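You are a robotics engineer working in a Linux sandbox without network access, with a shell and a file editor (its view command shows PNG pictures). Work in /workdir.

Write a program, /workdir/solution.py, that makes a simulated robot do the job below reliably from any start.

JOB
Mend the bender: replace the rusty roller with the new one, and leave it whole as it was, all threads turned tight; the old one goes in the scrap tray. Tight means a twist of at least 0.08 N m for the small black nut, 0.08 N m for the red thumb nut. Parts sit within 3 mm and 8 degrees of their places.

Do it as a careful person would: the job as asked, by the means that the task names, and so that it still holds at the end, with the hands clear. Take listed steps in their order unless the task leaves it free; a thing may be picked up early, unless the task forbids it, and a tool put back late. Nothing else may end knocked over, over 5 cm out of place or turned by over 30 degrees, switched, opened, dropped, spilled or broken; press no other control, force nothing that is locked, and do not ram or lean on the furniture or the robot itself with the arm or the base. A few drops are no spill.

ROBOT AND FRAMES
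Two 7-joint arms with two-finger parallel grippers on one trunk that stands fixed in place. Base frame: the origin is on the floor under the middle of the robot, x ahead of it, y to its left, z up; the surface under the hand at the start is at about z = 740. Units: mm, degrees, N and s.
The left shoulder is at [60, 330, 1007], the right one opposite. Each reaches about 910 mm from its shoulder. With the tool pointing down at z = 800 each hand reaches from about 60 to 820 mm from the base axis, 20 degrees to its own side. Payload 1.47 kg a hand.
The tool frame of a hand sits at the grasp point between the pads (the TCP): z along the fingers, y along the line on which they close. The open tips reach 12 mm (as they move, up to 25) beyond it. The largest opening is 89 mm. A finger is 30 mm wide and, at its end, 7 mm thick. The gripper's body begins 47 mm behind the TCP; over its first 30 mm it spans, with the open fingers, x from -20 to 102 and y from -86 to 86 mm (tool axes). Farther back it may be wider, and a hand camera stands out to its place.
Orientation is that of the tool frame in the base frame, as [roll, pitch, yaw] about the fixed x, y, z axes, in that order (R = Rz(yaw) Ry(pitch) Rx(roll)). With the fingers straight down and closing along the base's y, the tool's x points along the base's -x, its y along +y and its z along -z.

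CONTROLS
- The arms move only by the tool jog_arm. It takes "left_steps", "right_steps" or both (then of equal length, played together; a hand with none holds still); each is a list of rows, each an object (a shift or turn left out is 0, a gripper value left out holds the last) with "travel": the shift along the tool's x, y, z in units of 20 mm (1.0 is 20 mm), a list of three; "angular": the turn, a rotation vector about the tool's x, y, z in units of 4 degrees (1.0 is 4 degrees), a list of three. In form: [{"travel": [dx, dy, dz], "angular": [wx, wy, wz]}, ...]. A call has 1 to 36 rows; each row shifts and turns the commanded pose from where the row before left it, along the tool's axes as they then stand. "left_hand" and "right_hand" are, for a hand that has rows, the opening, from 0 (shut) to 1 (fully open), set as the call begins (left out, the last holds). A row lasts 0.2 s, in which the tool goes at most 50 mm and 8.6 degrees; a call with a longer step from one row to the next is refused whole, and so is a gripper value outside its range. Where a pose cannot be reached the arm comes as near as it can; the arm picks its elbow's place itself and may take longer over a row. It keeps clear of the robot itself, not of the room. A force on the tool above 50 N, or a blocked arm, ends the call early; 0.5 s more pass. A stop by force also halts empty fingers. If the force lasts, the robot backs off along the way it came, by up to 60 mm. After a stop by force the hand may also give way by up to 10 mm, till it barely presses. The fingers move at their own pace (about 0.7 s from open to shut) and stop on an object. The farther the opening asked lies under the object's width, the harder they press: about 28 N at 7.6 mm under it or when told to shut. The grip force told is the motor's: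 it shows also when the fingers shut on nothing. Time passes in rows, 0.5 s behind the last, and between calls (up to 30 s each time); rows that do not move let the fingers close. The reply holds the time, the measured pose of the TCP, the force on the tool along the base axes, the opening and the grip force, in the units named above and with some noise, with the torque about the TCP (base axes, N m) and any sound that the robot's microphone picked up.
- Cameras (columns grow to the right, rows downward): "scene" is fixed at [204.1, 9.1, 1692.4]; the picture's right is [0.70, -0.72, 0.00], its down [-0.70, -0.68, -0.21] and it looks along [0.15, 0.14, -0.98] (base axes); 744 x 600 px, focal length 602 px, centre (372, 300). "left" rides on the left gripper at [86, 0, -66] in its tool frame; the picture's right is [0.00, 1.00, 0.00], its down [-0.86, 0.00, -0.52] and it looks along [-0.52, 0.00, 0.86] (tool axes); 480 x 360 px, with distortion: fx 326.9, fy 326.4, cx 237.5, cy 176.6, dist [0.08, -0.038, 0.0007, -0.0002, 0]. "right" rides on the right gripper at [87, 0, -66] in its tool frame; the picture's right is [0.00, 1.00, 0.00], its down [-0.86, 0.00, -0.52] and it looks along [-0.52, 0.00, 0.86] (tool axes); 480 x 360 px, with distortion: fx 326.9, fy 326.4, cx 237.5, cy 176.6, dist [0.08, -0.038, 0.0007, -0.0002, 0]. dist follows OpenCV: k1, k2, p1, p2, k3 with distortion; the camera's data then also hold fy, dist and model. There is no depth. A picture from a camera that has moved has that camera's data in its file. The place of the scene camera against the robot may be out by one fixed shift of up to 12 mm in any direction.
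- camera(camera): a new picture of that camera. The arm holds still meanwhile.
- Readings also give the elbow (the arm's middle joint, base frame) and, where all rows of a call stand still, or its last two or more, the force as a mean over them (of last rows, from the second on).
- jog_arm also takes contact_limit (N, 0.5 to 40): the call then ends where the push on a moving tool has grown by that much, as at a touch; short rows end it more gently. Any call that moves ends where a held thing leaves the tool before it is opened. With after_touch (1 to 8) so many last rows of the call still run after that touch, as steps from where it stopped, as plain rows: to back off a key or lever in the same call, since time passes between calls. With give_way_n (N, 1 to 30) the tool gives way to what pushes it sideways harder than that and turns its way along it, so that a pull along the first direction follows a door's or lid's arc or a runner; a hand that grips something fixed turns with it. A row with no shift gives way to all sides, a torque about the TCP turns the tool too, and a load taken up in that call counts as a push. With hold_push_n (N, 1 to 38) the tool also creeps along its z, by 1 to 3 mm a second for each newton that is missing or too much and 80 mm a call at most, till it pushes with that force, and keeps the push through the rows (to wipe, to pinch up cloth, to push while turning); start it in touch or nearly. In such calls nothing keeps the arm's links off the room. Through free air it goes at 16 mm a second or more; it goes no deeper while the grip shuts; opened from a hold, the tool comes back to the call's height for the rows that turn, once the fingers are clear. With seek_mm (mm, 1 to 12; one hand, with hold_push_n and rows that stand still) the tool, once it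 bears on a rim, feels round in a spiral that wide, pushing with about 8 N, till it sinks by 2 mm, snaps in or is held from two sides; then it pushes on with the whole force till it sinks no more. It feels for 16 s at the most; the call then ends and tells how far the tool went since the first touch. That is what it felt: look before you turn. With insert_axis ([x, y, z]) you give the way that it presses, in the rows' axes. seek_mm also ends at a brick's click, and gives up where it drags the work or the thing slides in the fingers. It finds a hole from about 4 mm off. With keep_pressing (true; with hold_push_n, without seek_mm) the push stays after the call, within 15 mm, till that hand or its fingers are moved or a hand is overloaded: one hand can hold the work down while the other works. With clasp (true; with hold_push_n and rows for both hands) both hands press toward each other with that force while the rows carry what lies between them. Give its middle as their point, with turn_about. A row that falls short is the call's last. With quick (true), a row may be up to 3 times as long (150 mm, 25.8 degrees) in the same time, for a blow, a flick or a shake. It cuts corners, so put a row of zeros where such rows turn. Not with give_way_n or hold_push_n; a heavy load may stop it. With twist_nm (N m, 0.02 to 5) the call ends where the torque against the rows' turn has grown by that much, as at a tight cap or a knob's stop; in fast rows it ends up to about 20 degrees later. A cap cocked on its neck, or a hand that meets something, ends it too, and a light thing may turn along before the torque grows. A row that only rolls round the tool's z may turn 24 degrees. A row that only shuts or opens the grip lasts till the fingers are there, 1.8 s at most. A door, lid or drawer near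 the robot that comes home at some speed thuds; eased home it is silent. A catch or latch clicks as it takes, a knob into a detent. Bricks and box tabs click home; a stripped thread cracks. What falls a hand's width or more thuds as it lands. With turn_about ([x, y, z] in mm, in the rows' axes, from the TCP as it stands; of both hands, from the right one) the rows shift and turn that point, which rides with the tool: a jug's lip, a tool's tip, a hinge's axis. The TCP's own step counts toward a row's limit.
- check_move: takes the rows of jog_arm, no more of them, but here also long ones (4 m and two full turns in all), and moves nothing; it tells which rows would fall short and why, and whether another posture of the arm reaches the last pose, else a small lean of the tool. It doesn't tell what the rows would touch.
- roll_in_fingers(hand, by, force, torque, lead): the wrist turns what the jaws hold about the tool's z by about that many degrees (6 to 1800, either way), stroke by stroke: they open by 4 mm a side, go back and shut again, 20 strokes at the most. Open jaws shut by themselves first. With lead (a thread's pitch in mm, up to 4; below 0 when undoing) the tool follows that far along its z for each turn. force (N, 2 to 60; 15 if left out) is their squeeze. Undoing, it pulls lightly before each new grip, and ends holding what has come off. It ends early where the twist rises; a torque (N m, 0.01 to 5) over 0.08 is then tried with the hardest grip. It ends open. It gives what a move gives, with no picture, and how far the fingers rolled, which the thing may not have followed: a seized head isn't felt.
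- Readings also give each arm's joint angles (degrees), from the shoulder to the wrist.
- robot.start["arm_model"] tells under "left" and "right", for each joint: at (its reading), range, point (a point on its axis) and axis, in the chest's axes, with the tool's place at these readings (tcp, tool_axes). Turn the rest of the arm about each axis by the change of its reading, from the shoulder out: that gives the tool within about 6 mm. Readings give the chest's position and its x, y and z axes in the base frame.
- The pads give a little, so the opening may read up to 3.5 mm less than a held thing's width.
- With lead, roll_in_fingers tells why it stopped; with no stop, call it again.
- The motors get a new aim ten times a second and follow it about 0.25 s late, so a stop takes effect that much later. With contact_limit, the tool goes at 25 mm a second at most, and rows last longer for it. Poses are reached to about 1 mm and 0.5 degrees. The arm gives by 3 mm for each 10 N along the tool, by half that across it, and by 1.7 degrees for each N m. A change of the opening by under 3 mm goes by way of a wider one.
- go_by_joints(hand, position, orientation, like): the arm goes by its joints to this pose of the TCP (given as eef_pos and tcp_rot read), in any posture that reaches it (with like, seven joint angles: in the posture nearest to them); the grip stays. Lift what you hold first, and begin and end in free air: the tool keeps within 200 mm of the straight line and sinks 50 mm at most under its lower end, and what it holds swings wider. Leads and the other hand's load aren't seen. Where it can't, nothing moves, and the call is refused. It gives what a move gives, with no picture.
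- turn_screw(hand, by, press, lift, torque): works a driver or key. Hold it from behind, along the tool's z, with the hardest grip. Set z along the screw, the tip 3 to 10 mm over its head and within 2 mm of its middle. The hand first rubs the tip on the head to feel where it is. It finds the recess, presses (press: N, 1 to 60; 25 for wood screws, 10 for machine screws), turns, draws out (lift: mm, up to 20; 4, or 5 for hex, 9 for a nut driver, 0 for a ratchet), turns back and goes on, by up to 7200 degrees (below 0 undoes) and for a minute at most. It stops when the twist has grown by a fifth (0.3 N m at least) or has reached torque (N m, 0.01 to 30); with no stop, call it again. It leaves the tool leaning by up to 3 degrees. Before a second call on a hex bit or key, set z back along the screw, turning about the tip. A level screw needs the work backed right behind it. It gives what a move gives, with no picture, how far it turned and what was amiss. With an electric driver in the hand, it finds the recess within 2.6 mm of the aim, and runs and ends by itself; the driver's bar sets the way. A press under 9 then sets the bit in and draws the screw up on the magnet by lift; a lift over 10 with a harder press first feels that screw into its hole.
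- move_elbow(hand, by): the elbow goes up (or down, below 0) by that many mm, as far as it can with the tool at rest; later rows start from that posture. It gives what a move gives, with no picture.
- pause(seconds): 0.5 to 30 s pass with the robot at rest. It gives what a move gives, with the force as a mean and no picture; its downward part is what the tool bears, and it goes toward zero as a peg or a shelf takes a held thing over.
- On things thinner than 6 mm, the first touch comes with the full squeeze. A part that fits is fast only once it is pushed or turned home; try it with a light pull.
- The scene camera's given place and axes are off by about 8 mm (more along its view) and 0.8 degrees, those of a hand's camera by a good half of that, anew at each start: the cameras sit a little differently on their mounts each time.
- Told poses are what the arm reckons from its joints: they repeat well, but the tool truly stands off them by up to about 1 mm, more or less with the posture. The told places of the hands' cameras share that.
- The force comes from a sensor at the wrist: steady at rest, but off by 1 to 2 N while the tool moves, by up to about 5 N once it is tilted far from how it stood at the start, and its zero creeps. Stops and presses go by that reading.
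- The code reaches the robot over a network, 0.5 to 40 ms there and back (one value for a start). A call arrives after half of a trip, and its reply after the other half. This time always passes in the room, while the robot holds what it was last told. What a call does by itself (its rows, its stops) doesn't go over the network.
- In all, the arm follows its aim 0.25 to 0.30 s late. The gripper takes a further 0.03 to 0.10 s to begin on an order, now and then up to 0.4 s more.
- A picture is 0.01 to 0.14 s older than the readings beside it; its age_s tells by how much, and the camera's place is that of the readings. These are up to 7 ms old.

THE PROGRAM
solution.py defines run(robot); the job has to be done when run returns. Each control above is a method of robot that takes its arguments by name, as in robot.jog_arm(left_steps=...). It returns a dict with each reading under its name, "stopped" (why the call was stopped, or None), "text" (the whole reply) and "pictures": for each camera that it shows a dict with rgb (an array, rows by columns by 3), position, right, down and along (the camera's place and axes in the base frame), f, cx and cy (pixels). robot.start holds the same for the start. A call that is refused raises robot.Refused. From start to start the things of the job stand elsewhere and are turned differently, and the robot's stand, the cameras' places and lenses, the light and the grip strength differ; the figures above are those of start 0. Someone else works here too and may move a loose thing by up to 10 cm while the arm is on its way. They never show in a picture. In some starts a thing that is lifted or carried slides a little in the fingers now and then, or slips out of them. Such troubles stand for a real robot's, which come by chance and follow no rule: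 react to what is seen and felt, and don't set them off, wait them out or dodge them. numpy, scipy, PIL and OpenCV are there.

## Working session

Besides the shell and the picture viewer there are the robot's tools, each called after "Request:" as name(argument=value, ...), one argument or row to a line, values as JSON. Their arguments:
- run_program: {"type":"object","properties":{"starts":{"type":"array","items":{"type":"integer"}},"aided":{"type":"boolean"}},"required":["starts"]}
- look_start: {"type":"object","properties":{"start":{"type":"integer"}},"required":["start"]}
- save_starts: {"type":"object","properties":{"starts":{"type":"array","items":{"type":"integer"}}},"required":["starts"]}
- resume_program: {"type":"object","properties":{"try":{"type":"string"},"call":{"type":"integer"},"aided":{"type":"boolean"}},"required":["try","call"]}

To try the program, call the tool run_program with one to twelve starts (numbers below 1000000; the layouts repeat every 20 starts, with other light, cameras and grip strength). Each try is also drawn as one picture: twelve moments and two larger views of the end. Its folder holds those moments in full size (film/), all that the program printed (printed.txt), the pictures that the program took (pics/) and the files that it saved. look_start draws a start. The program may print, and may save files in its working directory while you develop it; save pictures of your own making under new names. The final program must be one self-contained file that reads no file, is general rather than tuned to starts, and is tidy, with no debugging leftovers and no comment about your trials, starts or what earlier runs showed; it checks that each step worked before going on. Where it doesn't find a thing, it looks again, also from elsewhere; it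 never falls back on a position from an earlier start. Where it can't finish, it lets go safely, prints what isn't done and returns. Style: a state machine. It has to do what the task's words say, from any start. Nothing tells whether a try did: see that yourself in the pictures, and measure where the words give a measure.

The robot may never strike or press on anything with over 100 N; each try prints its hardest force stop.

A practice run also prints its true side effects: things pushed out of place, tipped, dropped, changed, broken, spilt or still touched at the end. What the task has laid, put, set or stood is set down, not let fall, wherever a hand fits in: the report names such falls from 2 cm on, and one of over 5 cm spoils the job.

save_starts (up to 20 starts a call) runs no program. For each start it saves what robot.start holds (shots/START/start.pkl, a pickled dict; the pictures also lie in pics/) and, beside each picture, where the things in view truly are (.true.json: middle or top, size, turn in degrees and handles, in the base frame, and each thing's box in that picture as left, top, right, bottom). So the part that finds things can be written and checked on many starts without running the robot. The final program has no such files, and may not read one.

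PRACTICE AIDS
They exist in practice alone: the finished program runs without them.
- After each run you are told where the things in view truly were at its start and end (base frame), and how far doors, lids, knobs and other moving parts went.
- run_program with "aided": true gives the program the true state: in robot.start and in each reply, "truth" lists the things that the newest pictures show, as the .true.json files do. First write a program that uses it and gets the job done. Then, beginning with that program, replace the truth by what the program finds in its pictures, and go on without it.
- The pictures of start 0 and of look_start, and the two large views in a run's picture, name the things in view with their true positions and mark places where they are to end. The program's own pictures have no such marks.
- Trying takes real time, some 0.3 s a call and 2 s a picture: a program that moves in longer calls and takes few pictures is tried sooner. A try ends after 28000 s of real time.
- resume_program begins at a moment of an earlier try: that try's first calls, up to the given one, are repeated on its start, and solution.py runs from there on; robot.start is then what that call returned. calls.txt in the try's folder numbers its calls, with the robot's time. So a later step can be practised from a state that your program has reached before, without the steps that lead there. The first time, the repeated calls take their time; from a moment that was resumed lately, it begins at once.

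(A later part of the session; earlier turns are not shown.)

```bash
cd /workdir; cat src/c_view.py src/d_fit.py
```

```text
# ---------------------------------------------------------------- seeing

SIGHT_STEPS = np.geomspace(0.8, 110.0, 26)
FINGER_HULLS = np.array([[[16, -0.5, 1], [16, 8, 1], [16, -0.5, -45], [16, 11, -45]],
                         [[16, 2, -16], [16, 15, -16], [20, 4, -70], [20, 32, -70]]])


def tip_reach(opening):
    """How far the fingertips stand beyond the TCP."""
    return float(np.interp(opening, [0, 20, 40, 60, 75, 89], [24.2, 25.0, 23.7, 20.8, 17.0, 11.8]))


def hues(rgb):
    """Redness, blueness and lightness of a picture, on a scale of logarithms."""
    level = np.log(cv2.GaussianBlur(np.asarray(rgb, np.float32), (0, 0), 1) + 8)
    return np.stack([level[..., 0] - level[..., 1], level[..., 2] - level[..., 1], level.mean(-1)], -1)


def wood_hue(rgb):
    """The commonest warm hue in a picture from above the table."""
    pairs = hues(rgb)[..., :2].reshape(-1, 2)
    counts, reds, blues = np.histogram2d(*pairs.T, bins=40, range=[(0.05, 0.85), (-0.9, -0.1)])
    i, j = np.unravel_index(ndimage.gaussian_filter(counts, 1).argmax(), counts.shape)
    return np.array([reds[i:i + 2].mean(), blues[j:j + 2].mean()])


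class View:
    """One picture of the hand camera. Its mount, a pose in the camera's axes, corrects the told place."""

    def __init__(self, picture, hand, opening, mount, wood):
        self.rgb = np.asarray(picture['rgb'], np.float32)
        self.smooth = cv2.GaussianBlur(self.rgb, (0, 0), 0.6)
        axes = np.c_[picture['right'], picture['down'], picture['along']]
        self.told = pose_of(picture['position'], Rotation.from_matrix(axes).as_matrix())
        self.focus = np.array([picture['f'], picture.get('fy', picture['f'])])
        self.centre = np.array([picture['cx'], picture['cy']])
        self.lens = np.array(picture.get('dist', np.zeros(5)), float)
        self.hand, self.mount = hand, mount
        self.clear = np.zeros(self.rgb.shape[:2], np.uint8)
        self.clear[4:-4, 4:-4] = 1
        for side in (-1, 1):
            for hull in FINGER_HULLS:
                corners = (hull + [0, opening / 2, tip_reach(opening)]) * [1, side, 1]
                corners = self.project(carry(hand, np.vstack([corners, corners * [-1, 1, 1]])))
                cv2.fillConvexPoly(self.clear, cv2.convexHull(corners.round().astype(np.int32)), 0)
        self.masks = self.colours(wood)

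    @property
    def camera(self):
        return self.told @ self.mount

    def project(self, points, camera=None):
        camera = self.camera if camera is None else camera
        local = (points - camera[:3, 3]) @ camera[:3, :3]
        x, y = np.moveaxis(np.clip(local[..., :2] / np.maximum(local[..., 2:], 1), -1.2, 1.2), -1, 0)
        k1, k2, p1, p2, k3 = self.lens
        rr = x * x + y * y
        bulge = 1 + rr * (k1 + rr * (k2 + rr * k3))
        u = x * bulge + 2 * p1 * x * y + p2 * (rr + 2 * x * x)
        v = y * bulge + 2 * p2 * x * y + p1 * (rr + 2 * y * y)
        return np.stack([u, v], -1) * self.focus + self.centre

    def sample(self, image, pixels):
        pixels = np.asarray(pixels, np.float32)
        return cv2.remap(image, pixels[..., 0], pixels[..., 1], cv2.INTER_LINEAR,
                         borderMode=cv2.BORDER_REPLICATE)

    def colours(self, wood):
        """Masks by colour, judged against the hue of the table's wood."""
        redness, blueness, light = np.moveaxis(hues(self.rgb), -1, 0)
        redness, blueness = redness - wood[0], blueness - wood[1]
        woody = (redness > -0.12) & (redness < 0.16) & (blueness > -0.14) & (blueness < 0.1)
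        light = light - np.median(light[woody] if woody.sum() > 500 else light)
        lit = light > -1.35
        masks = {'bare': woody & (light > -0.65),
                 'green': (redness < -0.27) & (blueness < 0.17) & (blueness > -0.3) & lit,
                 'yellow': blueness < -0.33,
                 'red': (redness > 0.33) & (blueness > 0.06),
                 'rust': (redness > 0.15) & (redness < 0.5) & (np.abs(blueness) < 0.14) & (light < -0.2),
                 'pale': (redness < 0.03) & (redness > -0.45) & (blueness > 0.13) & (blueness < 0.55) & lit}
        return {name: (mask * self.clear).astype(np.float32) for name, mask in masks.items()}

    def shows(self, pixels):
        height, width = self.clear.shape
        u, v = np.moveaxis(pixels.round().astype(int), -1, 0)
        return self.clear[np.clip(v, 0, height - 1), np.clip(u, 0, width - 1)] > 0


def hidden(points, eye, bodies):
    """Which points the bodies, pairs of blocks and pose, hide from the eye."""
    sight = eye - points
    sight /= np.linalg.norm(sight, axis=1, keepdims=True)
    trail = points[:, None] + sight[:, None] * SIGHT_STEPS[:, None]
    covered = np.zeros(len(points), bool)
    for blocks, pose in bodies:
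        local = carry(np.linalg.inv(pose), trail)
        for block in blocks:
            if not block.hole:
                covered |= (block.distance(local) < -0.25).any(1)
    return covered


def outline_in(view, blocks, pose, others=()):
    """The edge points of a body that a view shows: in the body's axes, as pixels, and their normals."""
    eye = view.camera[:3, 3]
    edges = [block.edges(carry(np.linalg.inv(pose), eye)) for block in blocks]
    local, ways = (np.vstack(part) for part in zip(*edges))
    points = carry(pose, local)
    pixels = view.project(points)
    along = view.project(carry(pose, local + 0.1 * ways)) - pixels
    keep = view.shows(pixels)
    keep[keep] = ~hidden(points[keep], eye, [(blocks, pose), *others])
    along = along[keep] / np.maximum(np.linalg.norm(along[keep], axis=1, keepdims=True), 1e-9)
    return local[keep], pixels[keep], along[:, ::-1] * [1, -1]


def edges_near(view, pixels, normals, reach):
    """Along each normal, the offset in pixels of the best edge within reach, and its strength."""
    offsets = np.arange(-reach - 1, reach + 1.01, 0.5)
    across = pixels[:, None] + normals[:, None] * offsets[:, None]
    sideways = (normals[:, ::-1] * [1, -1])[:, None]
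    profile = sum(view.sample(view.smooth, across + side * sideways) for side in (-1.2, 0, 1.2)) / 3
    slope = np.linalg.norm(profile[:, 2:] - profile[:, :-2], axis=2)
    slope *= 8 / np.sqrt(profile.mean((1, 2))[:, None] + 4)
    left, here, right = slope[:, :-2], slope[:, 1:-1], slope[:, 2:]
    offsets = offsets[2:-2]
    merit = np.sqrt(here) * ((here >= left) & (here > right)) / (1 + (offsets / reach) ** 2)
    rows, best = np.arange(len(pixels)), merit.argmax(1)
    a, b, c = left[rows, best], here[rows, best], right[rows, best]
    offset = offsets[best] + np.clip(0.25 * (c - a) / np.maximum(2 * b - a - c, 1e-6), -0.5, 0.5)
    return offset, b * (merit[rows, best] > 0)


MOUNT_SLACK = np.array([5.0, 5.0, 5.0, 0.4, 0.4, 0.4])
ARM_SLACK = 0.35
CLEAR_EDGE = 7.0


def fit(views, blocks, pose, slack, others=(), reaches=(4, 2.5, 1.5), calibrate=False):
    """Move a body till its outline lies on the edges in the views.

    slack tells how far it may plausibly be off along and about its own axes, 0 holding it fast.
    With calibrate the camera's mount is solved for too, and set in the views.
    Returns the pose and the share of the outline that lies on an edge.
    """
    count = len(views)
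    spread = np.r_[slack, MOUNT_SLACK * calibrate, np.full(3 * count, ARM_SLACK * (count > 1))]
    free = np.flatnonzero(spread)
    state = np.zeros(len(spread))
    state[6:12] = np.r_[views[0].mount[:3, 3],
                        Rotation.from_matrix(views[0].mount[:3, :3]).as_rotvec(degrees=True)]

    def placed(state, index):
        return shifted(nudged(pose, state[:6]), state[12 + 3 * index:15 + 3 * index])

    def misses(state, index, local, targets, normals):
        camera = views[index].told @ nudged(np.eye(4), state[6:12])
        pixels = views[index].project(carry(placed(state, index), local), camera)
        return ((pixels - targets) * normals).sum(1)

    hits = []
    for reach in reaches:
        matches = []
        for index, view in enumerate(views):
            local, pixels, normals = outline_in(view, blocks, placed(state, index), others)
            if len(local):
                offset, strength = edges_near(view, pixels, normals, reach)
                matches.append(((index, local, pixels + normals * offset[:, None], normals), strength))
        for _ in range(3):
            stiffness = np.diag(spread[free] ** -2.0)
            pull = -stiffness @ state[free]
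            hits = []
            for match, strength in matches:
                miss = misses(state, *match)
                slopes = np.zeros((len(miss), len(free)))
                for column, entry in enumerate(free):
                    if entry < 12 or (entry - 12) // 3 == match[0]:
                        moved = state + 0.01 * (np.arange(len(state)) == entry)
                        slopes[:, column] = (misses(moved, *match) - miss) / 0.01
                weight = np.minimum(strength / 20, 1) ** 2 / (1 + (3 * miss / reach) ** 2)
                stiffness += slopes.T @ (slopes * weight[:, None])
                pull -= slopes.T @ (miss * weight)
                hits.extend((np.abs(miss) < 0.8) & (strength > CLEAR_EDGE))
            state[free] += np.linalg.solve(stiffness, pull)
        if calibrate:
            for view in views:
                view.mount = nudged(np.eye(4), state[6:12])
    return nudged(pose, state[:6]), float(np.sum(hits)) / max(len(hits), 30)


def best_shift(view, pixels, normals, radius):
    """The shift in pixels that lays an outline best on the picture's edges, and how well it then lies."""
    if len(pixels) < 12:
        return np.zeros(2), 0.0
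    every = max(1, len(pixels) // 160)
    pixels, normals = pixels[::every], normals[::every]
    steps = np.arange(-radius, radius + 1.0)
    shifts = np.stack(np.meshgrid(steps, steps), -1).reshape(-1, 2)
    at = pixels + shifts[:, None]
    before, after = view.sample(view.smooth, at - normals), view.sample(view.smooth, at + normals)
    slope = np.linalg.norm(after - before, axis=2) * 8 / np.sqrt((before + after).mean(2) / 2 + 4)
    merit = (slope / (slope + 25)).mean(1)
    return shifts[merit.argmax()], float(merit.max())


def slide_onto_edges(view, blocks, pose, leeway, others=()):
    """Slide a body sideways, by up to leeway, to where it fits best. Returns the pose and its merit."""
    local, pixels, normals = outline_in(view, blocks, pose, others)
    if len(local) < 12:
        return pose, 0.0
    middle = carry(pose, local.mean(0))
    scale = (view.project(middle + np.eye(3)[:2]) - view.project(middle)).T
    radius = int(np.clip(leeway * np.linalg.norm(scale, 2), 1, 22))
    shift, merit = best_shift(view, pixels, normals, radius)
    return shifted(pose, np.r_[np.linalg.lstsq(scale, shift, rcond=None)[0], 0]), merit


def calibrated(views, blocks, pose, others):
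    """Fit a body and the camera's mount to views from several sides, starting from a rough pose."""
    slid = [slide_onto_edges(view, blocks, pose, 14, others)[0] for view in views]
    system = np.vstack([np.c_[np.eye(2), -view.camera[:2, :2]] for view in views])
    shifts = np.linalg.lstsq(system, np.concatenate([(each - pose)[:2, 3] for each in slid]), rcond=None)[0]
    for view in views:
        view.mount = nudged(view.mount, [*shifts[2:], 0, 0, 0, 0])
    return fit(views, blocks, shifted(pose, [*shifts[:2], 0]), [5, 5, 0, 0, 0, 3], others,
               (8, 6, 4, 3, 2, 1.5), calibrate=True)


def colour_share(view, colour, thing, pose, others=()):
    """How much of the top of a thing's lowest block shows in that colour."""
    block = thing.blocks[0]
    ring = block.outline - block.normals * min(3.0, block.corner / 3 + 2)
    points = carry(pose, np.c_[ring, np.full(len(ring), block.high)])
    pixels = view.project(points)
    keep = view.shows(pixels) & ~hidden(points, view.camera[:3, 3], others)
    if keep.sum() < 6:
        return 0.0
    return float(view.sample(view.masks[colour], pixels[keep][None]).mean())


def settle(view, thing, pose, leeway, turns=(0,), others=(), slack=None):
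    """Fit a thing that stands near pose, trying the given turns about its middle. Returns pose and score."""
    if slack is None:
        slack = [3, 3, 0, 0, 0, 4 if thing.period else 0]

    def spun(pose, angle):
        return pose @ upright(*thing.middle, angle) @ pose_of(-thing.middle)

    if thing.period == 90 and len(thing.blocks) > 1:
        pose, _ = slide_onto_edges(view, thing.blocks[:2] + thing.blocks[3:], pose, leeway, others)
        pose, _ = fit([view], thing.blocks[:2] + thing.blocks[3:], pose, [3, 3, 0, 0, 0, 0],
                      [(thing.blocks[2:3], pose), *others], (2.5, 1.5))
        options = [spun(pose, angle) for angle in range(-45, 45, 3)]
        pose = max(options, key=lambda option: best_shift(
            view, *outline_in(view, thing.blocks[2:3], option, others)[1:], 0)[1])
    else:
        options = [slide_onto_edges(view, thing.blocks, spun(pose, angle), leeway, others) for angle in turns]
        pose = max(options, key=lambda option: option[1])[0]
    pose, share = fit([view], thing.blocks, pose, slack, others, (2.5, 1.5, 1.5))
    return pose, share * min(1.0, colour_share(view, thing.colour, thing, pose, others) / 0.6)


class Ground:
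    """A level square of the room as a grid, onto which pictures are laid."""

    def __init__(self, middle, half, cell):
        steps = np.arange(-half, half + cell / 2, cell)
        self.points = np.stack(np.meshgrid(middle[0] + steps, middle[1] + steps, indexing='ij'), -1)
        self.cell = cell

    def lay(self, view, level, image):
        pixels = view.project(np.dstack([self.points, np.full(self.points.shape[:2], level)]))
        return view.sample(image, pixels) * view.shows(pixels)

    def at(self, grid, points):
        index = np.round((np.asarray(points)[..., :2] - self.points[0, 0]) / self.cell).astype(int)
        index = np.clip(index, 0, len(grid) - 1)
        return grid[index[..., 0], index[..., 1]]

    def distance_to(self, mask):
        return ndimage.distance_transform_edt(~mask) * self.cell if mask.any() else np.full(mask.shape, 1e3)

    def large_patches(self, mask, size):
        """The convex hulls of those patches of a mask that are longer than size."""
        hulls = np.zeros(mask.shape, np.uint8)
        for contour in cv2.findContours(mask.astype(np.uint8), cv2.RETR_EXTERNAL, cv2.CHAIN_APPROX_SIMPLE)[0]:
            sides = np.array(cv2.minAreaRect(contour)[1]) * self.cell
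            if sides.max() > size and sides.min() > size / 3:
                cv2.fillConvexPoly(hulls, cv2.convexHull(contour), 1)
        return hulls > 0


def likely_places(view, thing, level, near, within, count=5):
    """Upright poses at which a patch of the thing's colour and size shows, the likeliest first."""
    block = thing.blocks[0]
    size = block.core.max() + block.corner
    ground = Ground(near, within + size + 10, max(1.5, size / 20, within / 200))
    patch = ground.lay(view, level + block.high, view.masks[thing.colour])
    steps = np.arange(-math.ceil(1.5 * size / ground.cell + 8), 0) * ground.cell
    steps = np.r_[steps, 0, -steps[::-1]]
    around = np.stack(np.meshgrid(steps, steps, [block.high / 2], indexing='ij'), -1)[:, :, 0]
    yaws = np.arange(0, 180, 10) if block.core.max() > 0 else [0]
    merits = []
    for yaw in yaws:
        beyond = block.beside(around @ turn('z', yaw) + np.r_[block.middle, 0])
        inner, outer = beyond < 0, (beyond > 4) & (beyond < 12)
        merits.append(cv2.filter2D(patch, -1, inner / inner.sum() - outer / outer.sum(),
                                   borderType=cv2.BORDER_CONSTANT))
    merit, which = np.max(merits, 0), np.argmax(merits, 0)
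    merit[np.linalg.norm(ground.points - near[:2], axis=2) > within] = 0
    poses = []
    while len(poses) < count and merit.max() > 0.22:
        cell = np.unravel_index(merit.argmax(), merit.shape)
        at = ground.points[cell]
        poses.append(upright(*at, level, yaws[which[cell]]) @ pose_of(np.r_[-block.middle, 0]))
        merit[np.linalg.norm(ground.points - at, axis=2) < size] = 0
    return poses


def sightings(view, thing, level, near, within, others=()):
    """Poses of a thing standing at that level, with their scores, the best first."""
    turns = [0]
    if thing.blocks[0].core.max() > 0:
        turns = [side + angle for side in range(0, int(thing.period), 180) for angle in (-6, -3, 0, 3, 6)]
    found = [settle(view, thing, pose, 7, turns, others)
             for pose in likely_places(view, thing, level, near, within)]
    return sorted(found, key=lambda sighting: -sighting[1])


def meeting_point(eyes, marks):
    """The point nearest to the lines of sight from the eyes through the marks."""
    sights = [(mark - eye) / np.linalg.norm(mark - eye) for eye, mark in zip(eyes, marks)]
    across = [np.eye(3) - np.outer(sight, sight) for sight in sights]
    return np.linalg.lstsq(np.vstack(across), np.concatenate([a @ eye for a, eye in zip(across, eyes)]), rcond=None)[0]


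def tumbled(views, thing, near, others):
    """The pose and score of a thing that lies any way up about an upright pose, from views from two sides."""
    long = thing.blocks[0].core.max() > 0
    blocks = thing.blocks[:2] + thing.blocks[3:]
    tilts = [(0, 0), *itertools.product((14, 28), range(0, 360, 45))]
    tilts += [] if long else itertools.product((45, 90), range(0, 360, 20))
    spins = (0, 8, -8, 180, 188, 172) if long else [0]
    eyes, options = [view.camera[:3, 3] for view in views], []
    for (tilt, way), spin, rise in itertools.product(tilts, spins, (0, 14)):
        rotation = Rotation.from_rotvec(tilt * heading(way), degrees=True).as_matrix() @ near[:3, :3] @ turn('z', spin)
        pose = pose_of(carry(near, thing.middle), rotation) @ pose_of(-thing.middle)
        pose = raised(pose, near[2, 3] + rise - carry(pose, thing.skin)[:, 2].min())
        marks = [carry(slide_onto_edges(view, blocks, pose, 14, others)[0], thing.middle) for view in views]
        pose = shifted(pose, meeting_point(eyes, marks) - carry(pose, thing.middle))
        options.append((sum(best_shift(view, *outline_in(view, blocks, pose, others)[1:], 2)[1]
                            * colour_share(view, thing.colour, thing, pose, others) for view in views), pose))
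    found = []
    for _, pose in sorted(options, key=lambda option: -option[0])[:6]:
        pose, share = fit(views, blocks, pose, [3, 3, 3, 8, 8, 6 * long], others, (4, 3, 2, 1.5))
        colour = np.mean([colour_share(view, thing.colour, thing, pose, others) for view in views])
        found.append((pose, share * min(1.0, colour / 0.6)))
    return max(found, key=lambda sighting: sighting[1])
```

```bash
cd /workdir; cat src/e_hand.py src/f_bench.py
```

```text
# ---------------------------------------------------------------- moving

FULL_OPENING = 88.8
ROW_TURN = 7.5
WRIST_MIDDLE, WRIST_RANGE = -162.0, 148.0
EASY_POSTURE = np.array([35.0, -8.0, 10.0, 102.0, 0.0, 85.0, -20.0])
CAMERA_PLACE, CAMERA_WAY = np.array([86.0, 0.0, -66.0]), np.array([-0.5165, 0.0, 0.8562])
CAMERA_DOWN = 31.0


class Setback(Exception):
    """A step did not work; the job goes on from what is then seen and felt."""


def stance_of(pose, yaw_near):
    """A hand's pose as x, y, z, a yaw near the given one, and its swing away from straight down."""
    down = pose[:3, 2]
    axis = np.cross([0, 0, -1], down)
    swing = axis * math.atan2(np.linalg.norm(axis), -down[2]) / max(np.linalg.norm(axis), 1e-9)
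    level = Rotation.from_rotvec(-swing).as_matrix() @ pose[:3, :3]
    yaw = yaw_near + wrap(yaw_of(level) + 180 - yaw_near)
    return np.r_[pose[:3, 3], yaw, np.degrees(level.T @ swing)[:2]]


def pose_at(stance):
    return nudged(pose_of(stance[:3], hand_axes(stance[3])), [0, 0, 0, *stance[4:], 0])


def between(start, end, shift, angle):
    """Poses from one stance to another, at most shift and angle apart, the first left out."""
    count = max(np.linalg.norm((end - start)[:3]) / shift, np.linalg.norm((end - start)[3:]) / angle)
    return [pose_at(stance) for stance in np.linspace(start, end, max(1, math.ceil(count)) + 1)[1:]]


def rows_along(poses):
    steps = [np.linalg.inv(before) @ after for before, after in zip(poses, poses[1:])]
    return [{'travel': (step[:3, 3] / 20).tolist(),
             'angular': (Rotation.from_matrix(step[:3, :3]).as_rotvec(degrees=True) / 4).tolist()}
            for step in steps]


def camera_aimed_at(point, distance, yaw, lean=0.0):
    axes = hand_axes(yaw, lean)
    return pose_of(point - axes @ (CAMERA_PLACE + distance * CAMERA_WAY), axes)


def grip_of(part, pose, spin=0.0, lean=0.0):
    """The pose of the hand on a part at that pose. A leaning hand holds it by the lower corner of the pads."""
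    axes, side = hand_axes(0, lean), math.copysign(1, lean)
    corner = np.array([side * np.interp(abs(lean), [0, 15, 30, 60], [15, 6, 4, -4]), 0, 0])
    tips = corner + 15 * side * axes[:, 0]
    return pose @ upright(part.hold[0], 0, part.hold[1], spin) @ pose_of(tips - axes[:, 2] * tip_reach(part.width), axes)


def hand_skin(opening):
    """Points on the fingers, their links, the palm, the camera and the wrist, in the tool's axes."""
    finger = np.array([(0, 0), (7, 0), (0, -14), (15, -14), (0, -30), (16, -30)]) + [opening / 2, tip_reach(opening)]
    link = np.linspace(finger[-1] - [0, 14], [56 + opening / 3, -34 - opening / 2], 5)
    points = [(x, side * y, z) for x in np.linspace(-16.5, 16.5, 7) for y, z in [*finger, *link] for side in (-1, 1)]
    points += [(x, y, -44) for x in np.linspace(-26, 26, 5) for y in np.linspace(-54, 54, 9)]
    points += [(x, y, -64) for x in np.linspace(70, 114, 5) for y in np.linspace(-20, 20, 4)]
    points += [(*(60 * heading(angle)[:2]), z) for angle in range(0, 360, 30) for z in (-110, -150, -190)]
    return np.array(points)


class Hand:
    """One arm with its gripper. It keeps the last readings and the pose it was last sent to."""

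    def __init__(self, robot, side):
        self.robot, self.side = robot, side
        self.reply = robot.start
        self.model = robot.start['arm_model'][side]
        self.shoulder = np.add(robot.start['chest position'], self.model['point'][0])
        self.aim = self.pose

    def read(self, name):
        return self.reply[f'{self.side}_{name}']

    @property
    def pose(self):
        return pose_of(self.read('eef_pos'), Rotation.from_euler('xyz', self.read('tcp_rot'), degrees=True).as_matrix())

    @property
    def opening(self):
        return self.read('opening')

    @property
    def stance(self):
        return stance_of(self.aim, self.bearing(self.aim[:3, 3]) + WRIST_MIDDLE - self.read('joint angles')[6])

    @property
    def is_wound_up(self):
        """Whether the shoulder or the wrist has swung round to where the arm cannot move freely."""
        joints = np.array(self.read('joint angles'))
        return np.abs(joints[[0, 2, 4]]).max() > 100 or abs(joints[1]) > 85 or joints[5] < 5

    def bearing(self, point):
        return math.degrees(math.atan2(point[1] - self.shoulder[1], point[0] - self.shoulder[0]))

    def stance_for(self, pose):
        return stance_of(pose, self.bearing(pose[:3, 3]) + WRIST_MIDDLE)

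    def wrist_allows(self, pose):
        return abs(self.stance_for(pose)[3] - self.bearing(pose[:3, 3]) - WRIST_MIDDLE) < WRIST_RANGE

    def reaches(self, pose, spare=12.0):
        """Whether the arm gets to a pose, with some reach to spare."""
        farther = shifted(pose, spare * heading(self.bearing(pose[:3, 3])))
        rows = rows_along([self.aim, *between(self.stance, self.stance_for(farther), 150, 40)])
        return self.wrist_allows(pose) and 'short' not in self.robot.check_move(**{f'{self.side}_steps': rows})['text']

    def holds(self, part):
        return self.read('finger_force') > 5 and -3.5 < self.opening - part.width < 2.5

    def use(self, control, **arguments):
        """Call one of the controls that move the arm by themselves. Returns why it stopped, or ''."""
        self.reply = getattr(self.robot, control)(hand=self.side, **arguments)
        self.aim = self.pose
        return self.reply['stopped'] or ''

    def jog(self, rows, opening=None, **options):
        if opening is not None:
            options[f'{self.side}_hand'] = min(opening / FULL_OPENING, 1.0)
        self.reply = self.robot.jog_arm(**{f'{self.side}_steps': rows}, **options)
        return self.reply['stopped'] or ''

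    def grip(self, opening):
        self.jog([{}], opening)

    def move(self, goal, shift=40.0, angle=ROW_TURN, rest=0, **options):
        """Go straight to a pose or a stance, in rows of that size. Returns why it stopped short, or ''."""
        end = self.stance_for(goal) if goal.ndim == 2 else goal
        poses = between(self.stance, end, shift, angle)
        rows = rows_along([self.aim, *poses]) + [{}] * rest
        for first in range(0, len(rows), 36):
            stopped = self.jog(rows[first:first + 36], **options)
            if stopped:
                self.aim = self.pose
                return stopped
        miss = self.pose[:3, 3] - end[:3]
        if {'give_way_n', 'hold_push_n'} & set(options):
            self.aim = self.pose
        elif np.linalg.norm(miss) > 4 or np.abs(self.pose - poses[-1])[:3, :3].max() > 0.06:
            self.aim = self.pose
            return 'the arm fell short'
        else:
            self.aim = shifted(poses[-1], 0.3 * miss)
        return ''

    def go(self, goal, **options):
        """A move that is meant to meet nothing."""
        stopped = self.move(goal, **options)
        if stopped:
            raise Setback(stopped.split(';')[0])

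    def pose_with(self, joints):
        """The pose of the tool at these joint angles."""
        pose = pose_of(self.reply['chest position'], np.transpose(self.reply['chest axes']))
        for axis, point, angle in zip(self.model['axis'], self.model['point'], joints - self.model['at']):
            rotation = Rotation.from_rotvec(np.multiply(axis, angle), degrees=True).as_matrix()
            pose = pose @ pose_of(point - rotation @ point, rotation)
        return pose @ pose_of(self.model['tcp'], np.transpose(self.model['tool_axes']))

    def go_by_joints(self, joints):
        pose = self.pose_with(joints)
        self.use('go_by_joints', position=pose[:3, 3].tolist(), like=joints.tolist(),
                 orientation=Rotation.from_matrix(pose[:3, :3]).as_euler('xyz', degrees=True).tolist())

    def take_posture(self, joints):
        """Go to these joint angles, by way of the halfway posture if there is no direct way."""
        try:
            self.go_by_joints(joints)
        except self.robot.Refused:
            self.go_by_joints((joints + self.read('joint angles')) / 2)
            self.go_by_joints(joints)
        if gap(self.pose[:3, 3], self.pose_with(joints)[:3, 3]) > 30:
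            raise Setback(f'the {self.side} arm did not get to its posture')

    def rise_to(self, height, **options):
        """Go straight up to a height, if the hand is below it. Returns why it stopped short, or ''."""
        rise = height - self.aim[2, 3]
        return self.move(raised(self.aim, rise), **options) if rise > 0 else ''


# ---------------------------------------------------------------- the bench

TABLE_LEVEL = 740.0
LEAFLET_RISE = 2.76
LEAFLET_HEIGHT = 265.0


class Bench:
    """What is known of the table and of the things on it."""

    def __init__(self):
        self.level = TABLE_LEVEL
        self.bender, self.tray = make_bender(), make_tray()
        self.rusty, self.new = make_roller('rusty roller', 'rust'), make_roller('new roller', 'pale')
        self.crank, self.spacer, self.nut = make_crank(), make_spacer(), make_nut()
        self.things = [self.bender, self.tray, self.rusty, self.new, self.crank, self.spacer, self.nut]
        self.goal = [self.new, self.crank, self.spacer, self.nut]
        self.stack = []
        self.crank_yaw = 0.0
        self.ground = Ground((500, 0), 640, 4.0)
        self.bare = np.zeros(self.ground.points.shape[:2], bool)
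        self.to_leaflet = np.full(self.bare.shape, 1e3)

    @property
    def post(self):
        return self.bender.pose[:3, 3]

    def on_post(self, part, yaw, height=None):
        return upright(*self.post[:2], self.level + (part.seat if height is None else height), yaw)

    def is_low(self, part):
        return part.pose[2, 3] - self.level - part.seat < 3.5 or part is self.nut

    def is_home(self, part):
        in_line = not part.period or abs(wrap(yaw_of(part.pose) - self.crank_yaw, part.period)) < 6
        return in_line and self.is_low(part) and not part.is_askew

    def note(self, thing, pose):
        """Enter a lost thing where it was found."""
        if gap(pose[:3, 3], self.post) < 8:
            thing.place = 'post'
            self.stack.append(thing)
        elif all(self.is_over(self.tray, point) for point in carry(pose, thing.skin)):
            thing.place = 'tray'
        else:
            thing.place = 'loose'
        thing.pose = pose

    def lies_on_bender(self, thing):
        return thing.place == 'loose' and self.is_over(self.bender, carry(thing.pose, thing.middle))

    def lose(self, part):
        part.place = 'lost'
        self.stack = [other for other in self.stack if other is not part]

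    def is_over(self, thing, point):
        return thing.place != 'lost' and thing.blocks[0].beside(carry(np.linalg.inv(thing.pose), point)) < 0

    def level_at(self, point):
        """The height of what a loose part rests on there."""
        return self.level + max(PLATE_TOP * self.is_over(self.bender, point), TRAY_FLOOR * self.is_over(self.tray, point))

    def move_bender(self, pose):
        for part in self.stack:
            part.pose = shifted(part.pose, pose[:3, 3] - self.post)
        self.bender.pose = pose

    def bodies(self, *but):
        return [thing.body for thing in self.things if thing.place != 'lost' and thing not in but]

    def notice_moves(self, view):
        """A loose thing is lost when bare wood shows in its place."""
        for thing in self.things:
            if thing.place == 'loose' and colour_share(view, 'bare', thing, thing.pose, self.bodies(thing)) > 0.7:
                thing.place = 'lost'

    def sightings(self, view, thing):
        """Poses, with their scores, at which a thing seems to stand on the table, in the tray or on the plate."""
        areas = [(self.level, view.camera[:3, 3], 330), (self.level + PLATE_TOP, self.post, 100)]
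        for level, near, within in areas[:1] if thing is self.tray else areas:
            for pose, score in sightings(view, thing, level, near, within, self.bodies()):
                middle = carry(pose, thing.middle)
                rise = self.level_at(middle) - level
                if abs(rise) < 6 and self.clearance(middle[None], self.tray) > 3:
                    yield raised(pose, rise), score

    def chart(self, views):
        """Note where the views show bare wood, and where the leaflet stands."""
        bare, pale = (np.max([self.ground.lay(view, self.level, view.masks[colour]) for view in views], 0) > 0.5
                      for colour in ('bare', 'pale'))
        self.bare = ndimage.binary_opening(ndimage.binary_closing(bare))
        behind = self.ground.points[..., 0] > self.post[0] + 70
        leaflet = self.ground.large_patches(ndimage.binary_closing(pale & behind & ~self.bare, iterations=2), 200)
        self.to_leaflet = np.where(leaflet, -np.cumsum(leaflet, 0) * self.ground.cell,
                                   self.ground.distance_to(leaflet))

    def clearance(self, points, *but):
        """How near points come to the leaflet and to the known things."""
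        height = points[..., 2] - self.level
        nearest = np.maximum(self.ground.at(self.to_leaflet, points) + height / LEAFLET_RISE,
                             height - LEAFLET_HEIGHT).min()
        for blocks, pose in self.bodies(*but):
            local = carry(np.linalg.inv(pose), points)
            nearest = min(nearest, *(block.distance(local).min() for block in blocks if not block.hole))
        return nearest

    def shows_bare(self, view, pose, part):
        """Whether a view shows nothing but wood where a part is to stand."""
        points = self.ground.points.reshape(-1, 2)
        points = np.c_[points, np.full(len(points), self.level)]
        points = points[np.linalg.norm(points - pose[:3, 3], axis=1) < 120]
        points = points[part.blocks[0].beside(carry(np.linalg.inv(pose), points)) < 12]
        pixels = view.project(points)
        keep = view.shows(pixels) & ~hidden(points, view.camera[:3, 3], self.bodies())
        return keep.sum() < 10 or view.sample(view.masks['bare'], pixels[keep][None]).mean() > 0.6

    def strike_out(self, points):
        for point in points:
            self.bare &= np.linalg.norm(self.ground.points - point[:2], axis=2) > 15

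    def free_places(self, part, shoulder):
        """Poses on bare wood where a part can wait: near the bender, well in reach and far from the edge first."""
        room = self.ground.distance_to(~self.bare)
        inland = self.ground.distance_to(~self.ground.large_patches(self.bare, 300))
        away = np.linalg.norm(self.ground.points - self.post[:2], axis=2)
        stretch = np.linalg.norm(self.ground.points - shoulder[:2], axis=2)
        cost = away - np.minimum(room, 60) + 1.5 * np.maximum(120 - inland, 0) + np.maximum(stretch - 620, 0)
        cost[(room < 36) | (away > 300)] = np.inf
        cells = sorted(zip(*np.nonzero(np.isfinite(cost[::3, ::3]))), key=lambda cell: cost[::3, ::3][cell])
        for cell in cells:
            for yaw in self.crank_yaw + np.array([0, 45, -45, 90]):
                pose = upright(*self.ground.points[::3, ::3][cell], self.level, yaw) @ upright(-part.hold[0], 0, 0)
                if self.ground.at(room, carry(pose, part.skin)).min() > 15:
                    yield pose
```

```bash
cd /workdir; sed -n 1,350p src/g_job.py
```

```text
# ---------------------------------------------------------------- the job

SURE = 0.35             # least score of a thing in a close view
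OVERVIEW = 510.0        # height of the camera over the table for a wide view
CRUISE = 46.0           # least height over the table at which the hand or its load goes sideways
OVER_POST = 92.0        # height over the table at which a part goes to and from the post
PLAY = 14.0             # how much wider than a part the fingers open
GRIP_LEANS = (0, 15, 30, -15, -28, 45, 75, 90, -90)
FINE_TURNS = range(-12, 13, 4)
GUIDE_NUT_WIDTH = 15.5
GUIDE_TWIST, NUT_TWIST = 0.11, 0.2
PECKS = [np.zeros(3)] + [radius * heading(angle) for radius, step in [(0.9, 60), (1.8, 45)]
                         for angle in range(0, 360, step)]
MOST_SETBACKS, MOST_VAIN_SEARCHES, MOST_STEPS = 20, 3, 150


class Job:
    """The state machine. Each state is a method that returns the next state."""

    def __init__(self, robot):
        self.robot = robot
        self.left, self.hand = Hand(robot, 'left'), Hand(robot, 'right')
        self.bench = Bench()
        self.mount, self.wood = np.eye(4), None
        self.overview = []
        self.part = None                    # the thing that the next state works on
        self.held, self.grasp = None, None  # the part in the fingers, and its pose in the tool's axes
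        self.good_grasp = False
        self.misses = []                    # the grips that have failed since the last good one
        self.nut_level = None               # height of the shut fingers on the tight thumb nut
        self.guides_tight = self.nut_tight = False
        self.setbacks = self.vain_searches = 0

    def run(self):
        state = self.park_left_arm
        for _ in range(MOST_STEPS):
            try:
                state = state()
            except (Setback, self.robot.Refused) as setback:
                print(f'{state.__name__}: {setback}')
                self.setbacks += 1
                state = self.recover if self.setbacks < MOST_SETBACKS else self.give_up
            if state is None:
                return
        self.give_up()

    # ------------------------------------------------------------ looking

    def look(self):
        picture = self.robot.camera(camera='right')['pictures']['right']
        if self.wood is None:
            self.wood = wood_hue(picture['rgb'])
        if self.held:
            self.held.pose = self.hand.pose @ self.grasp
        view = View(picture, self.hand.pose, self.hand.opening, self.mount, self.wood)
        self.bench.notice_moves(view)
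        return view

    def look_from(self, pose):
        self.travel(pose)
        return self.look()

    def look_down_at(self, x, y, height=OVERVIEW):
        point = np.array([x, y, self.bench.level])
        return self.look_from(self.choose(camera_aimed_at(point, height, yaw, CAMERA_DOWN)
                                          for yaw in (-180, self.hand.bearing(point) - 180, -90)))

    def look_at_post(self):
        """A view from where the hand is. It also tells anew where the bender stands against the arm."""
        view, bender = self.look(), self.bench.bender
        pose, share = fit([view], bender.blocks, bender.pose, [1.5, 1.5, 0, 0, 0, 0.3], self.bench.bodies(bender))
        if share > SURE:
            self.bench.move_bender(pose)
        return view

    def seen_on_post(self, view, part, heights, turns=FINE_TURNS):
        """The pose and score of a part on the post, near one of these heights and turns from its last pose."""
        bench, others = self.bench, self.bench.bodies(part)
        options = [bench.on_post(part, yaw_of(part.pose) + angle, height)
                   for angle in (turns if part.period else [0]) for height in heights]
        pose = max(options, key=lambda option: best_shift(
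            view, *outline_in(view, part.blocks, option, others)[1:], 1)[1])
        sag = 4 * (part is bench.crank)
        pose, share = fit([view], part.blocks, pose, [0.4, 0.4, 1, 0, sag, 3 * bool(part.period)], others)
        return pose, share * min(1.0, colour_share(view, part.colour, part, pose, others) / 0.6)

    def sees_on_post(self, view, part):
        """Whether a part shows on the post about where it was; its pose is brought up to date."""
        bench = self.bench
        pose, score = self.seen_on_post(view, part, [part.pose[2, 3] - bench.level])
        if score > SURE:
            height = pose[2, 3] - bench.level
            part.pose = bench.on_post(part, yaw_of(pose), height if height > part.seat + 2 else part.seat)
            if part is bench.crank and bench.is_low(part):
                bench.stack[0].pose = bench.on_post(bench.stack[0], yaw_of(pose))
        return score > SURE

    def seen_in_hand(self, view):
        """The pose in the tool's axes of the held part, and its score."""
        part = self.held
        pose, _ = slide_onto_edges(view, part.blocks, view.hand @ self.grasp, 5)
        pose, share = fit([view], part.blocks, pose, [2, 2, 0, 0, 0, 0], reaches=(2.5, 1.5, 1.5))
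        return np.linalg.inv(view.hand) @ pose, share

    def sees(self, view, thing):
        """Whether a loose thing shows about where it was; its pose is brought up to date."""
        pose, score = settle(view, thing, thing.pose, 12, FINE_TURNS if thing.period else [0], self.bench.bodies(thing))
        if score > SURE:
            thing.pose = pose
        return score > SURE

    # ------------------------------------------------------------ getting about

    def skin(self, opening=None):
        skin = hand_skin(self.hand.opening if opening is None else opening)
        return np.vstack([skin, carry(self.grasp, self.held.skin)]) if self.held else skin

    def unwind(self):
        """Go up over everything on the table, and from there to an easy posture."""
        stopped = self.hand.rise_to(self.bench.level + LEAFLET_HEIGHT + 70, shift=20)
        if self.hand.pose[2, 3] < self.bench.level + 200:
            raise Setback(stopped)
        self.hand.take_posture(EASY_POSTURE)

    def choose(self, poses, opening=None, margin=8.0, but=()):
        """The first of some poses of the hand that is in reach and clear, or else the clearest."""
        if self.hand.is_wound_up and not self.held:
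            self.unwind()
        skin, tight = self.skin(opening), []
        for pose in filter(self.hand.wrist_allows, poses):
            clearance = self.bench.clearance(carry(pose, skin), self.held, *but)
            if clearance < margin:
                tight.append((clearance, pose))
            elif self.hand.reaches(pose):
                return pose
        for clearance, pose in sorted(tight, key=lambda option: -option[0]):
            if clearance > -6 and self.hand.reaches(pose):
                return pose
        raise Setback('no clear pose of the hand is in reach')

    def travel(self, goal, opening=None):
        """Go up, across and down to a pose, as low as the things on the way allow."""
        hand, bench = self.hand, self.bench
        start, end = hand.stance, hand.stance_for(goal)
        skin = self.skin(max(hand.opening, opening or 0))
        depth = max(stance[2] - carry(pose_at(stance), skin)[:, 2].min() for stance in (start, end))

        def ways():
            for height in np.arange(CRUISE, 400, 8):
                first, last = (np.r_[stance[:2], max(stance[2], bench.level + depth + height), stance[3:]]
                               for stance in (start, end))
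                yield [first, last]
                yield [first, np.r_[first[:3], last[3:]], last]
                yield [first, np.r_[last[:3], first[3:]], last]

        def is_clear(way):
            poses = [pose for a, b in zip(way, way[1:]) for pose in between(a, b, 10, 8)]
            return bench.clearance(np.array([carry(pose, skin) for pose in poses]), self.held) > 10

        near = gap(start, end) < 6 and np.abs(start - end)[3:].max() < 10
        way = [] if near else next(filter(is_clear, ways()), None)
        if way is None:
            raise Setback('no clear way')
        shift = 20 if self.held else 40
        for stance in way:
            if np.abs(stance - hand.stance).max() > 1 and np.abs(stance - end).max() > 1:
                hand.go(stance, shift=shift)
        hand.go(end, shift=shift, rest=2, opening=opening)
        if self.held and not hand.holds(self.held):
            raise Setback(f'the {self.held.name} has left the fingers')

    def grips_of(self, part):
        """The ways to take a part where it is, the best first."""
        bench, pose = self.bench, part.pose
        if part is bench.crank:
            spins = [0, 180]
        else:
            level = math.degrees(math.atan2(pose[2, 1], pose[2, 0])) if part.is_askew else bench.crank_yaw - yaw_of(pose)
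            spins = np.arange(0, 360, part.period) if part.period else level + np.arange(0, 360, 30)
            spins = sorted(spins, key=lambda spin: abs(wrap(yaw_of(pose) + spin - bench.crank_yaw)))
        skin = hand_skin(part.width + PLAY)
        grips = [grip_of(part, pose, spin, lean) for lean in GRIP_LEANS for spin in spins]
        grips = [grip for grip in grips if tilt_of(grip) > 140 and carry(grip, skin)[:, 2].min() > bench.level]
        fresh = [grip for grip in grips if all(unlikeness(grip, miss) > 12 for miss in self.misses)]
        return fresh or grips

    def close_on(self, part, grip):
        """Go down round a part, shut the fingers, and learn how it sits in them."""
        hand = self.hand
        blocked = hand.move(grip, shift=4, contact_limit=5)
        if not blocked:
            hand.grip(0)
        if not hand.holds(part):
            hand.grip(part.width + PLAY)
            self.misses.append(grip)
            self.bench.lose(part)
            raise Setback(f'the fingers did not get round the {part.name}')
        self.misses.clear()
        grasp = np.linalg.inv(hand.pose) @ part.pose
        across = np.array([0, math.copysign(1, grasp[1, 1]) if part is self.bench.crank else 1, 0])
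        up = grasp[:3, 2] * [1, 0, 1] / math.hypot(grasp[0, 2], grasp[2, 2])
        self.held, self.grasp = part, pose_of(grasp[:3, 3] * [1, 0, 1], np.c_[np.cross(across, up), across, up])
        grasp, share = self.seen_in_hand(self.look())
        self.good_grasp = share > SURE and up[2] < -0.995
        if self.good_grasp:
            self.grasp = grasp

    def resting(self, axes, point):
        """The pose of the hand, with these axes, at which the held part rests on a point."""
        grip = pose_of([0, 0, 0], axes)
        middle = carry(grip @ self.grasp, self.held.middle)
        return shifted(grip, point - [*middle[:2], carry(grip, self.skin())[:, 2].min()])

    def let_go(self, place):
        part, hand = self.held, self.hand
        part.place, part.pose = place, hand.pose @ self.grasp
        self.held = None
        hand.grip(part.width + PLAY)

    def touch_down(self, grip):
        """Lower the held part till it bears on something. Returns by how much that was above the grip."""
        hand = self.hand
        hand.move(raised(grip, -5), shift=1.6, contact_limit=2.5)
        if not hand.holds(self.held):
            raise Setback(f'the {self.held.name} has left the fingers')
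        return hand.pose[2, 3] - grip[2, 3]

    def leave(self, place):
        """Let go of a part that has touched down, and look at it from above."""
        part, hand = self.held, self.hand
        self.let_go(place)
        part.pose = upright(*part.pose[:2, 3], self.bench.level_at(part.pose[:3, 3]), yaw_of(part.pose))
        hand.go(raised(hand.aim, 40), shift=15, rest=2)
        part.place = place if self.sees(self.look(), part) else 'lost'

    def twist(self, angle, torque):
        """Turn a gripped nut clockwise, by that angle at most. Returns whether it stood against the torque."""
        hand = self.hand
        stopped = hand.move(hand.stance - [0, 0, 0, angle, 0, 0], angle=angle / 30,
                            twist_nm=torque - min(hand.read('moment')[2], 0))
        pads_slip = not stopped and hand.read('moment')[2] > torque / 2
        return 'torque' in stopped or pads_slip

    # ------------------------------------------------------------ states: getting ready

    def park_left_arm(self):
        left = self.left
        if left.read('elbow')[2] < left.shoulder[2] + 235:
            left.use('move_elbow', by=300)
        joints = left.read('joint angles')
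        left.take_posture(np.array([joints[0], 0, 12 - joints[0], 70, 0, 35, joints[6]]))
        return self.find_bender

    def find_bender(self):
        bench, bender = self.bench, self.bench.bender
        self.hand.go(raised(self.hand.aim, bench.level + 400 - self.hand.aim[2, 3]), opening=FULL_OPENING)
        for x, y in [(440, 0), (440, 200), (600, 0), (440, -200), (600, 200), (600, -200)]:
            found = sightings(self.look_down_at(x, y), bender, bench.level, np.array([x, y]), 350)
            if found and found[0][1] > 0.3:
                bender.place, bender.pose = 'table', found[0][0]
                bench.stack = [bench.rusty, bench.crank, bench.spacer, bench.nut]
                bench.crank_yaw = yaw_of(bender.pose) - 90
                for part in bench.stack:
                    part.place, part.pose = 'post', bench.on_post(part, bench.crank_yaw)
                return self.survey
        raise Setback('the bender is not to be seen')

    def survey(self):
        x, y = self.bench.post[:2]
        self.overview = [self.look_down_at(x + ahead, y + aside) for ahead, aside in [(20, 180), (130, 0), (20, -150)]]
        self.bench.chart(self.overview)
        return self.measure_bender

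    def measure_bender(self):
        """Place the bender exactly, and with it the table's level and the camera on its mount."""
        bench, bender, hand = self.bench, self.bench.bender, self.hand
        views = []
        for x, y, distance, yaw in [(0, 30, 200, -235), (-15, -20, 250, -170), (0, 20, 200, -10),
                                    (20, 0, 270, -70), (0, -10, 180, -90)]:
            pose = camera_aimed_at(bench.post + [x, y, 45], distance, yaw)
            views.append(self.look_from(self.choose(raised(pose, rise) for rise in (0, 30, 60))))
        blocks = bender.blocks + [block.lifted(bench.nut.seat) for block in bench.nut.blocks]
        others = bench.bodies(bender, bench.nut)
        pose, share = calibrated(views, blocks, bender.pose, others)
        if share < 0.45:
            raise Setback('the views of the bender do not agree')
        bench.move_bender(pose)
        self.nut_level = self.feel_nut()
        bench.level = self.nut_level - tip_reach(0) - bench.nut.seat - bench.nut.height
        pose, _ = fit(views, blocks, raised(pose, bench.level - pose[2, 3]), [3, 3, 0, 0, 0, 1], others,
                      (3, 2, 1.5), calibrate=True)
        bench.move_bender(pose)
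        self.mount = views[0].mount
        for view in self.overview:
            view.mount = self.mount
        bench.chart(self.overview)
        pose, score = self.seen_on_post(views[-2], bench.crank, [bench.crank.seat])
        if score > SURE:
            bench.crank.pose, bench.crank_yaw = pose, yaw_of(pose)
        hand.grip(FULL_OPENING)
        return self.decide

    def feel_nut(self):
        """The height of the hand when its shut fingers rest on the thumb nut."""
        bench, hand = self.bench, self.hand
        top = bench.post + [0, 0, bench.nut.seat + bench.nut.height + tip_reach(0)]
        touch = pose_of(top, hand_axes(-90))
        self.travel(raised(touch, 16), opening=0)
        if not hand.move(raised(touch, -8), shift=1.2, contact_limit=2):
            raise Setback('the thumb nut is not to be felt')
        level = hand.pose[2, 3]
        hand.go(raised(touch, 20))
        return level

    # ------------------------------------------------------------ states: what next

    def wanted(self):
        """The part that is to go on the post next, if it is time for one."""
        bench = self.bench
        ready = self.guides_tight and bench.rusty.place == 'tray' and self.stack_is_right()
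        return bench.goal[len(bench.stack)] if ready and len(bench.stack) < len(bench.goal) else None

    def stack_is_right(self):
        stack = self.bench.stack
        return stack == self.bench.goal[:len(stack)] and all(map(self.bench.is_home, stack))

    def decide(self):
        bench = self.bench
        if self.held is bench.rusty and bench.tray.place != 'lost':
            return self.scrap
        if self.held:
            return self.put_on if self.held is self.wanted() and self.good_grasp else self.put_aside
        self.hand.use('move_elbow', by=200)
        self.part = next((thing for thing in bench.things if thing.place == 'lost'), None)
        if self.part:
            return self.search
        self.part = next(filter(bench.lies_on_bender, bench.things), None)
        if self.part:
            return self.take
        if not self.stack_is_right():
            self.part = bench.stack[-1]
            return self.unscrew if self.part is bench.nut else self.take
        if bench.rusty.place != 'tray':
            self.part = bench.rusty
            return self.take
        if not self.guides_tight:
            return self.tighten_guides
        self.part = self.wanted()
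```

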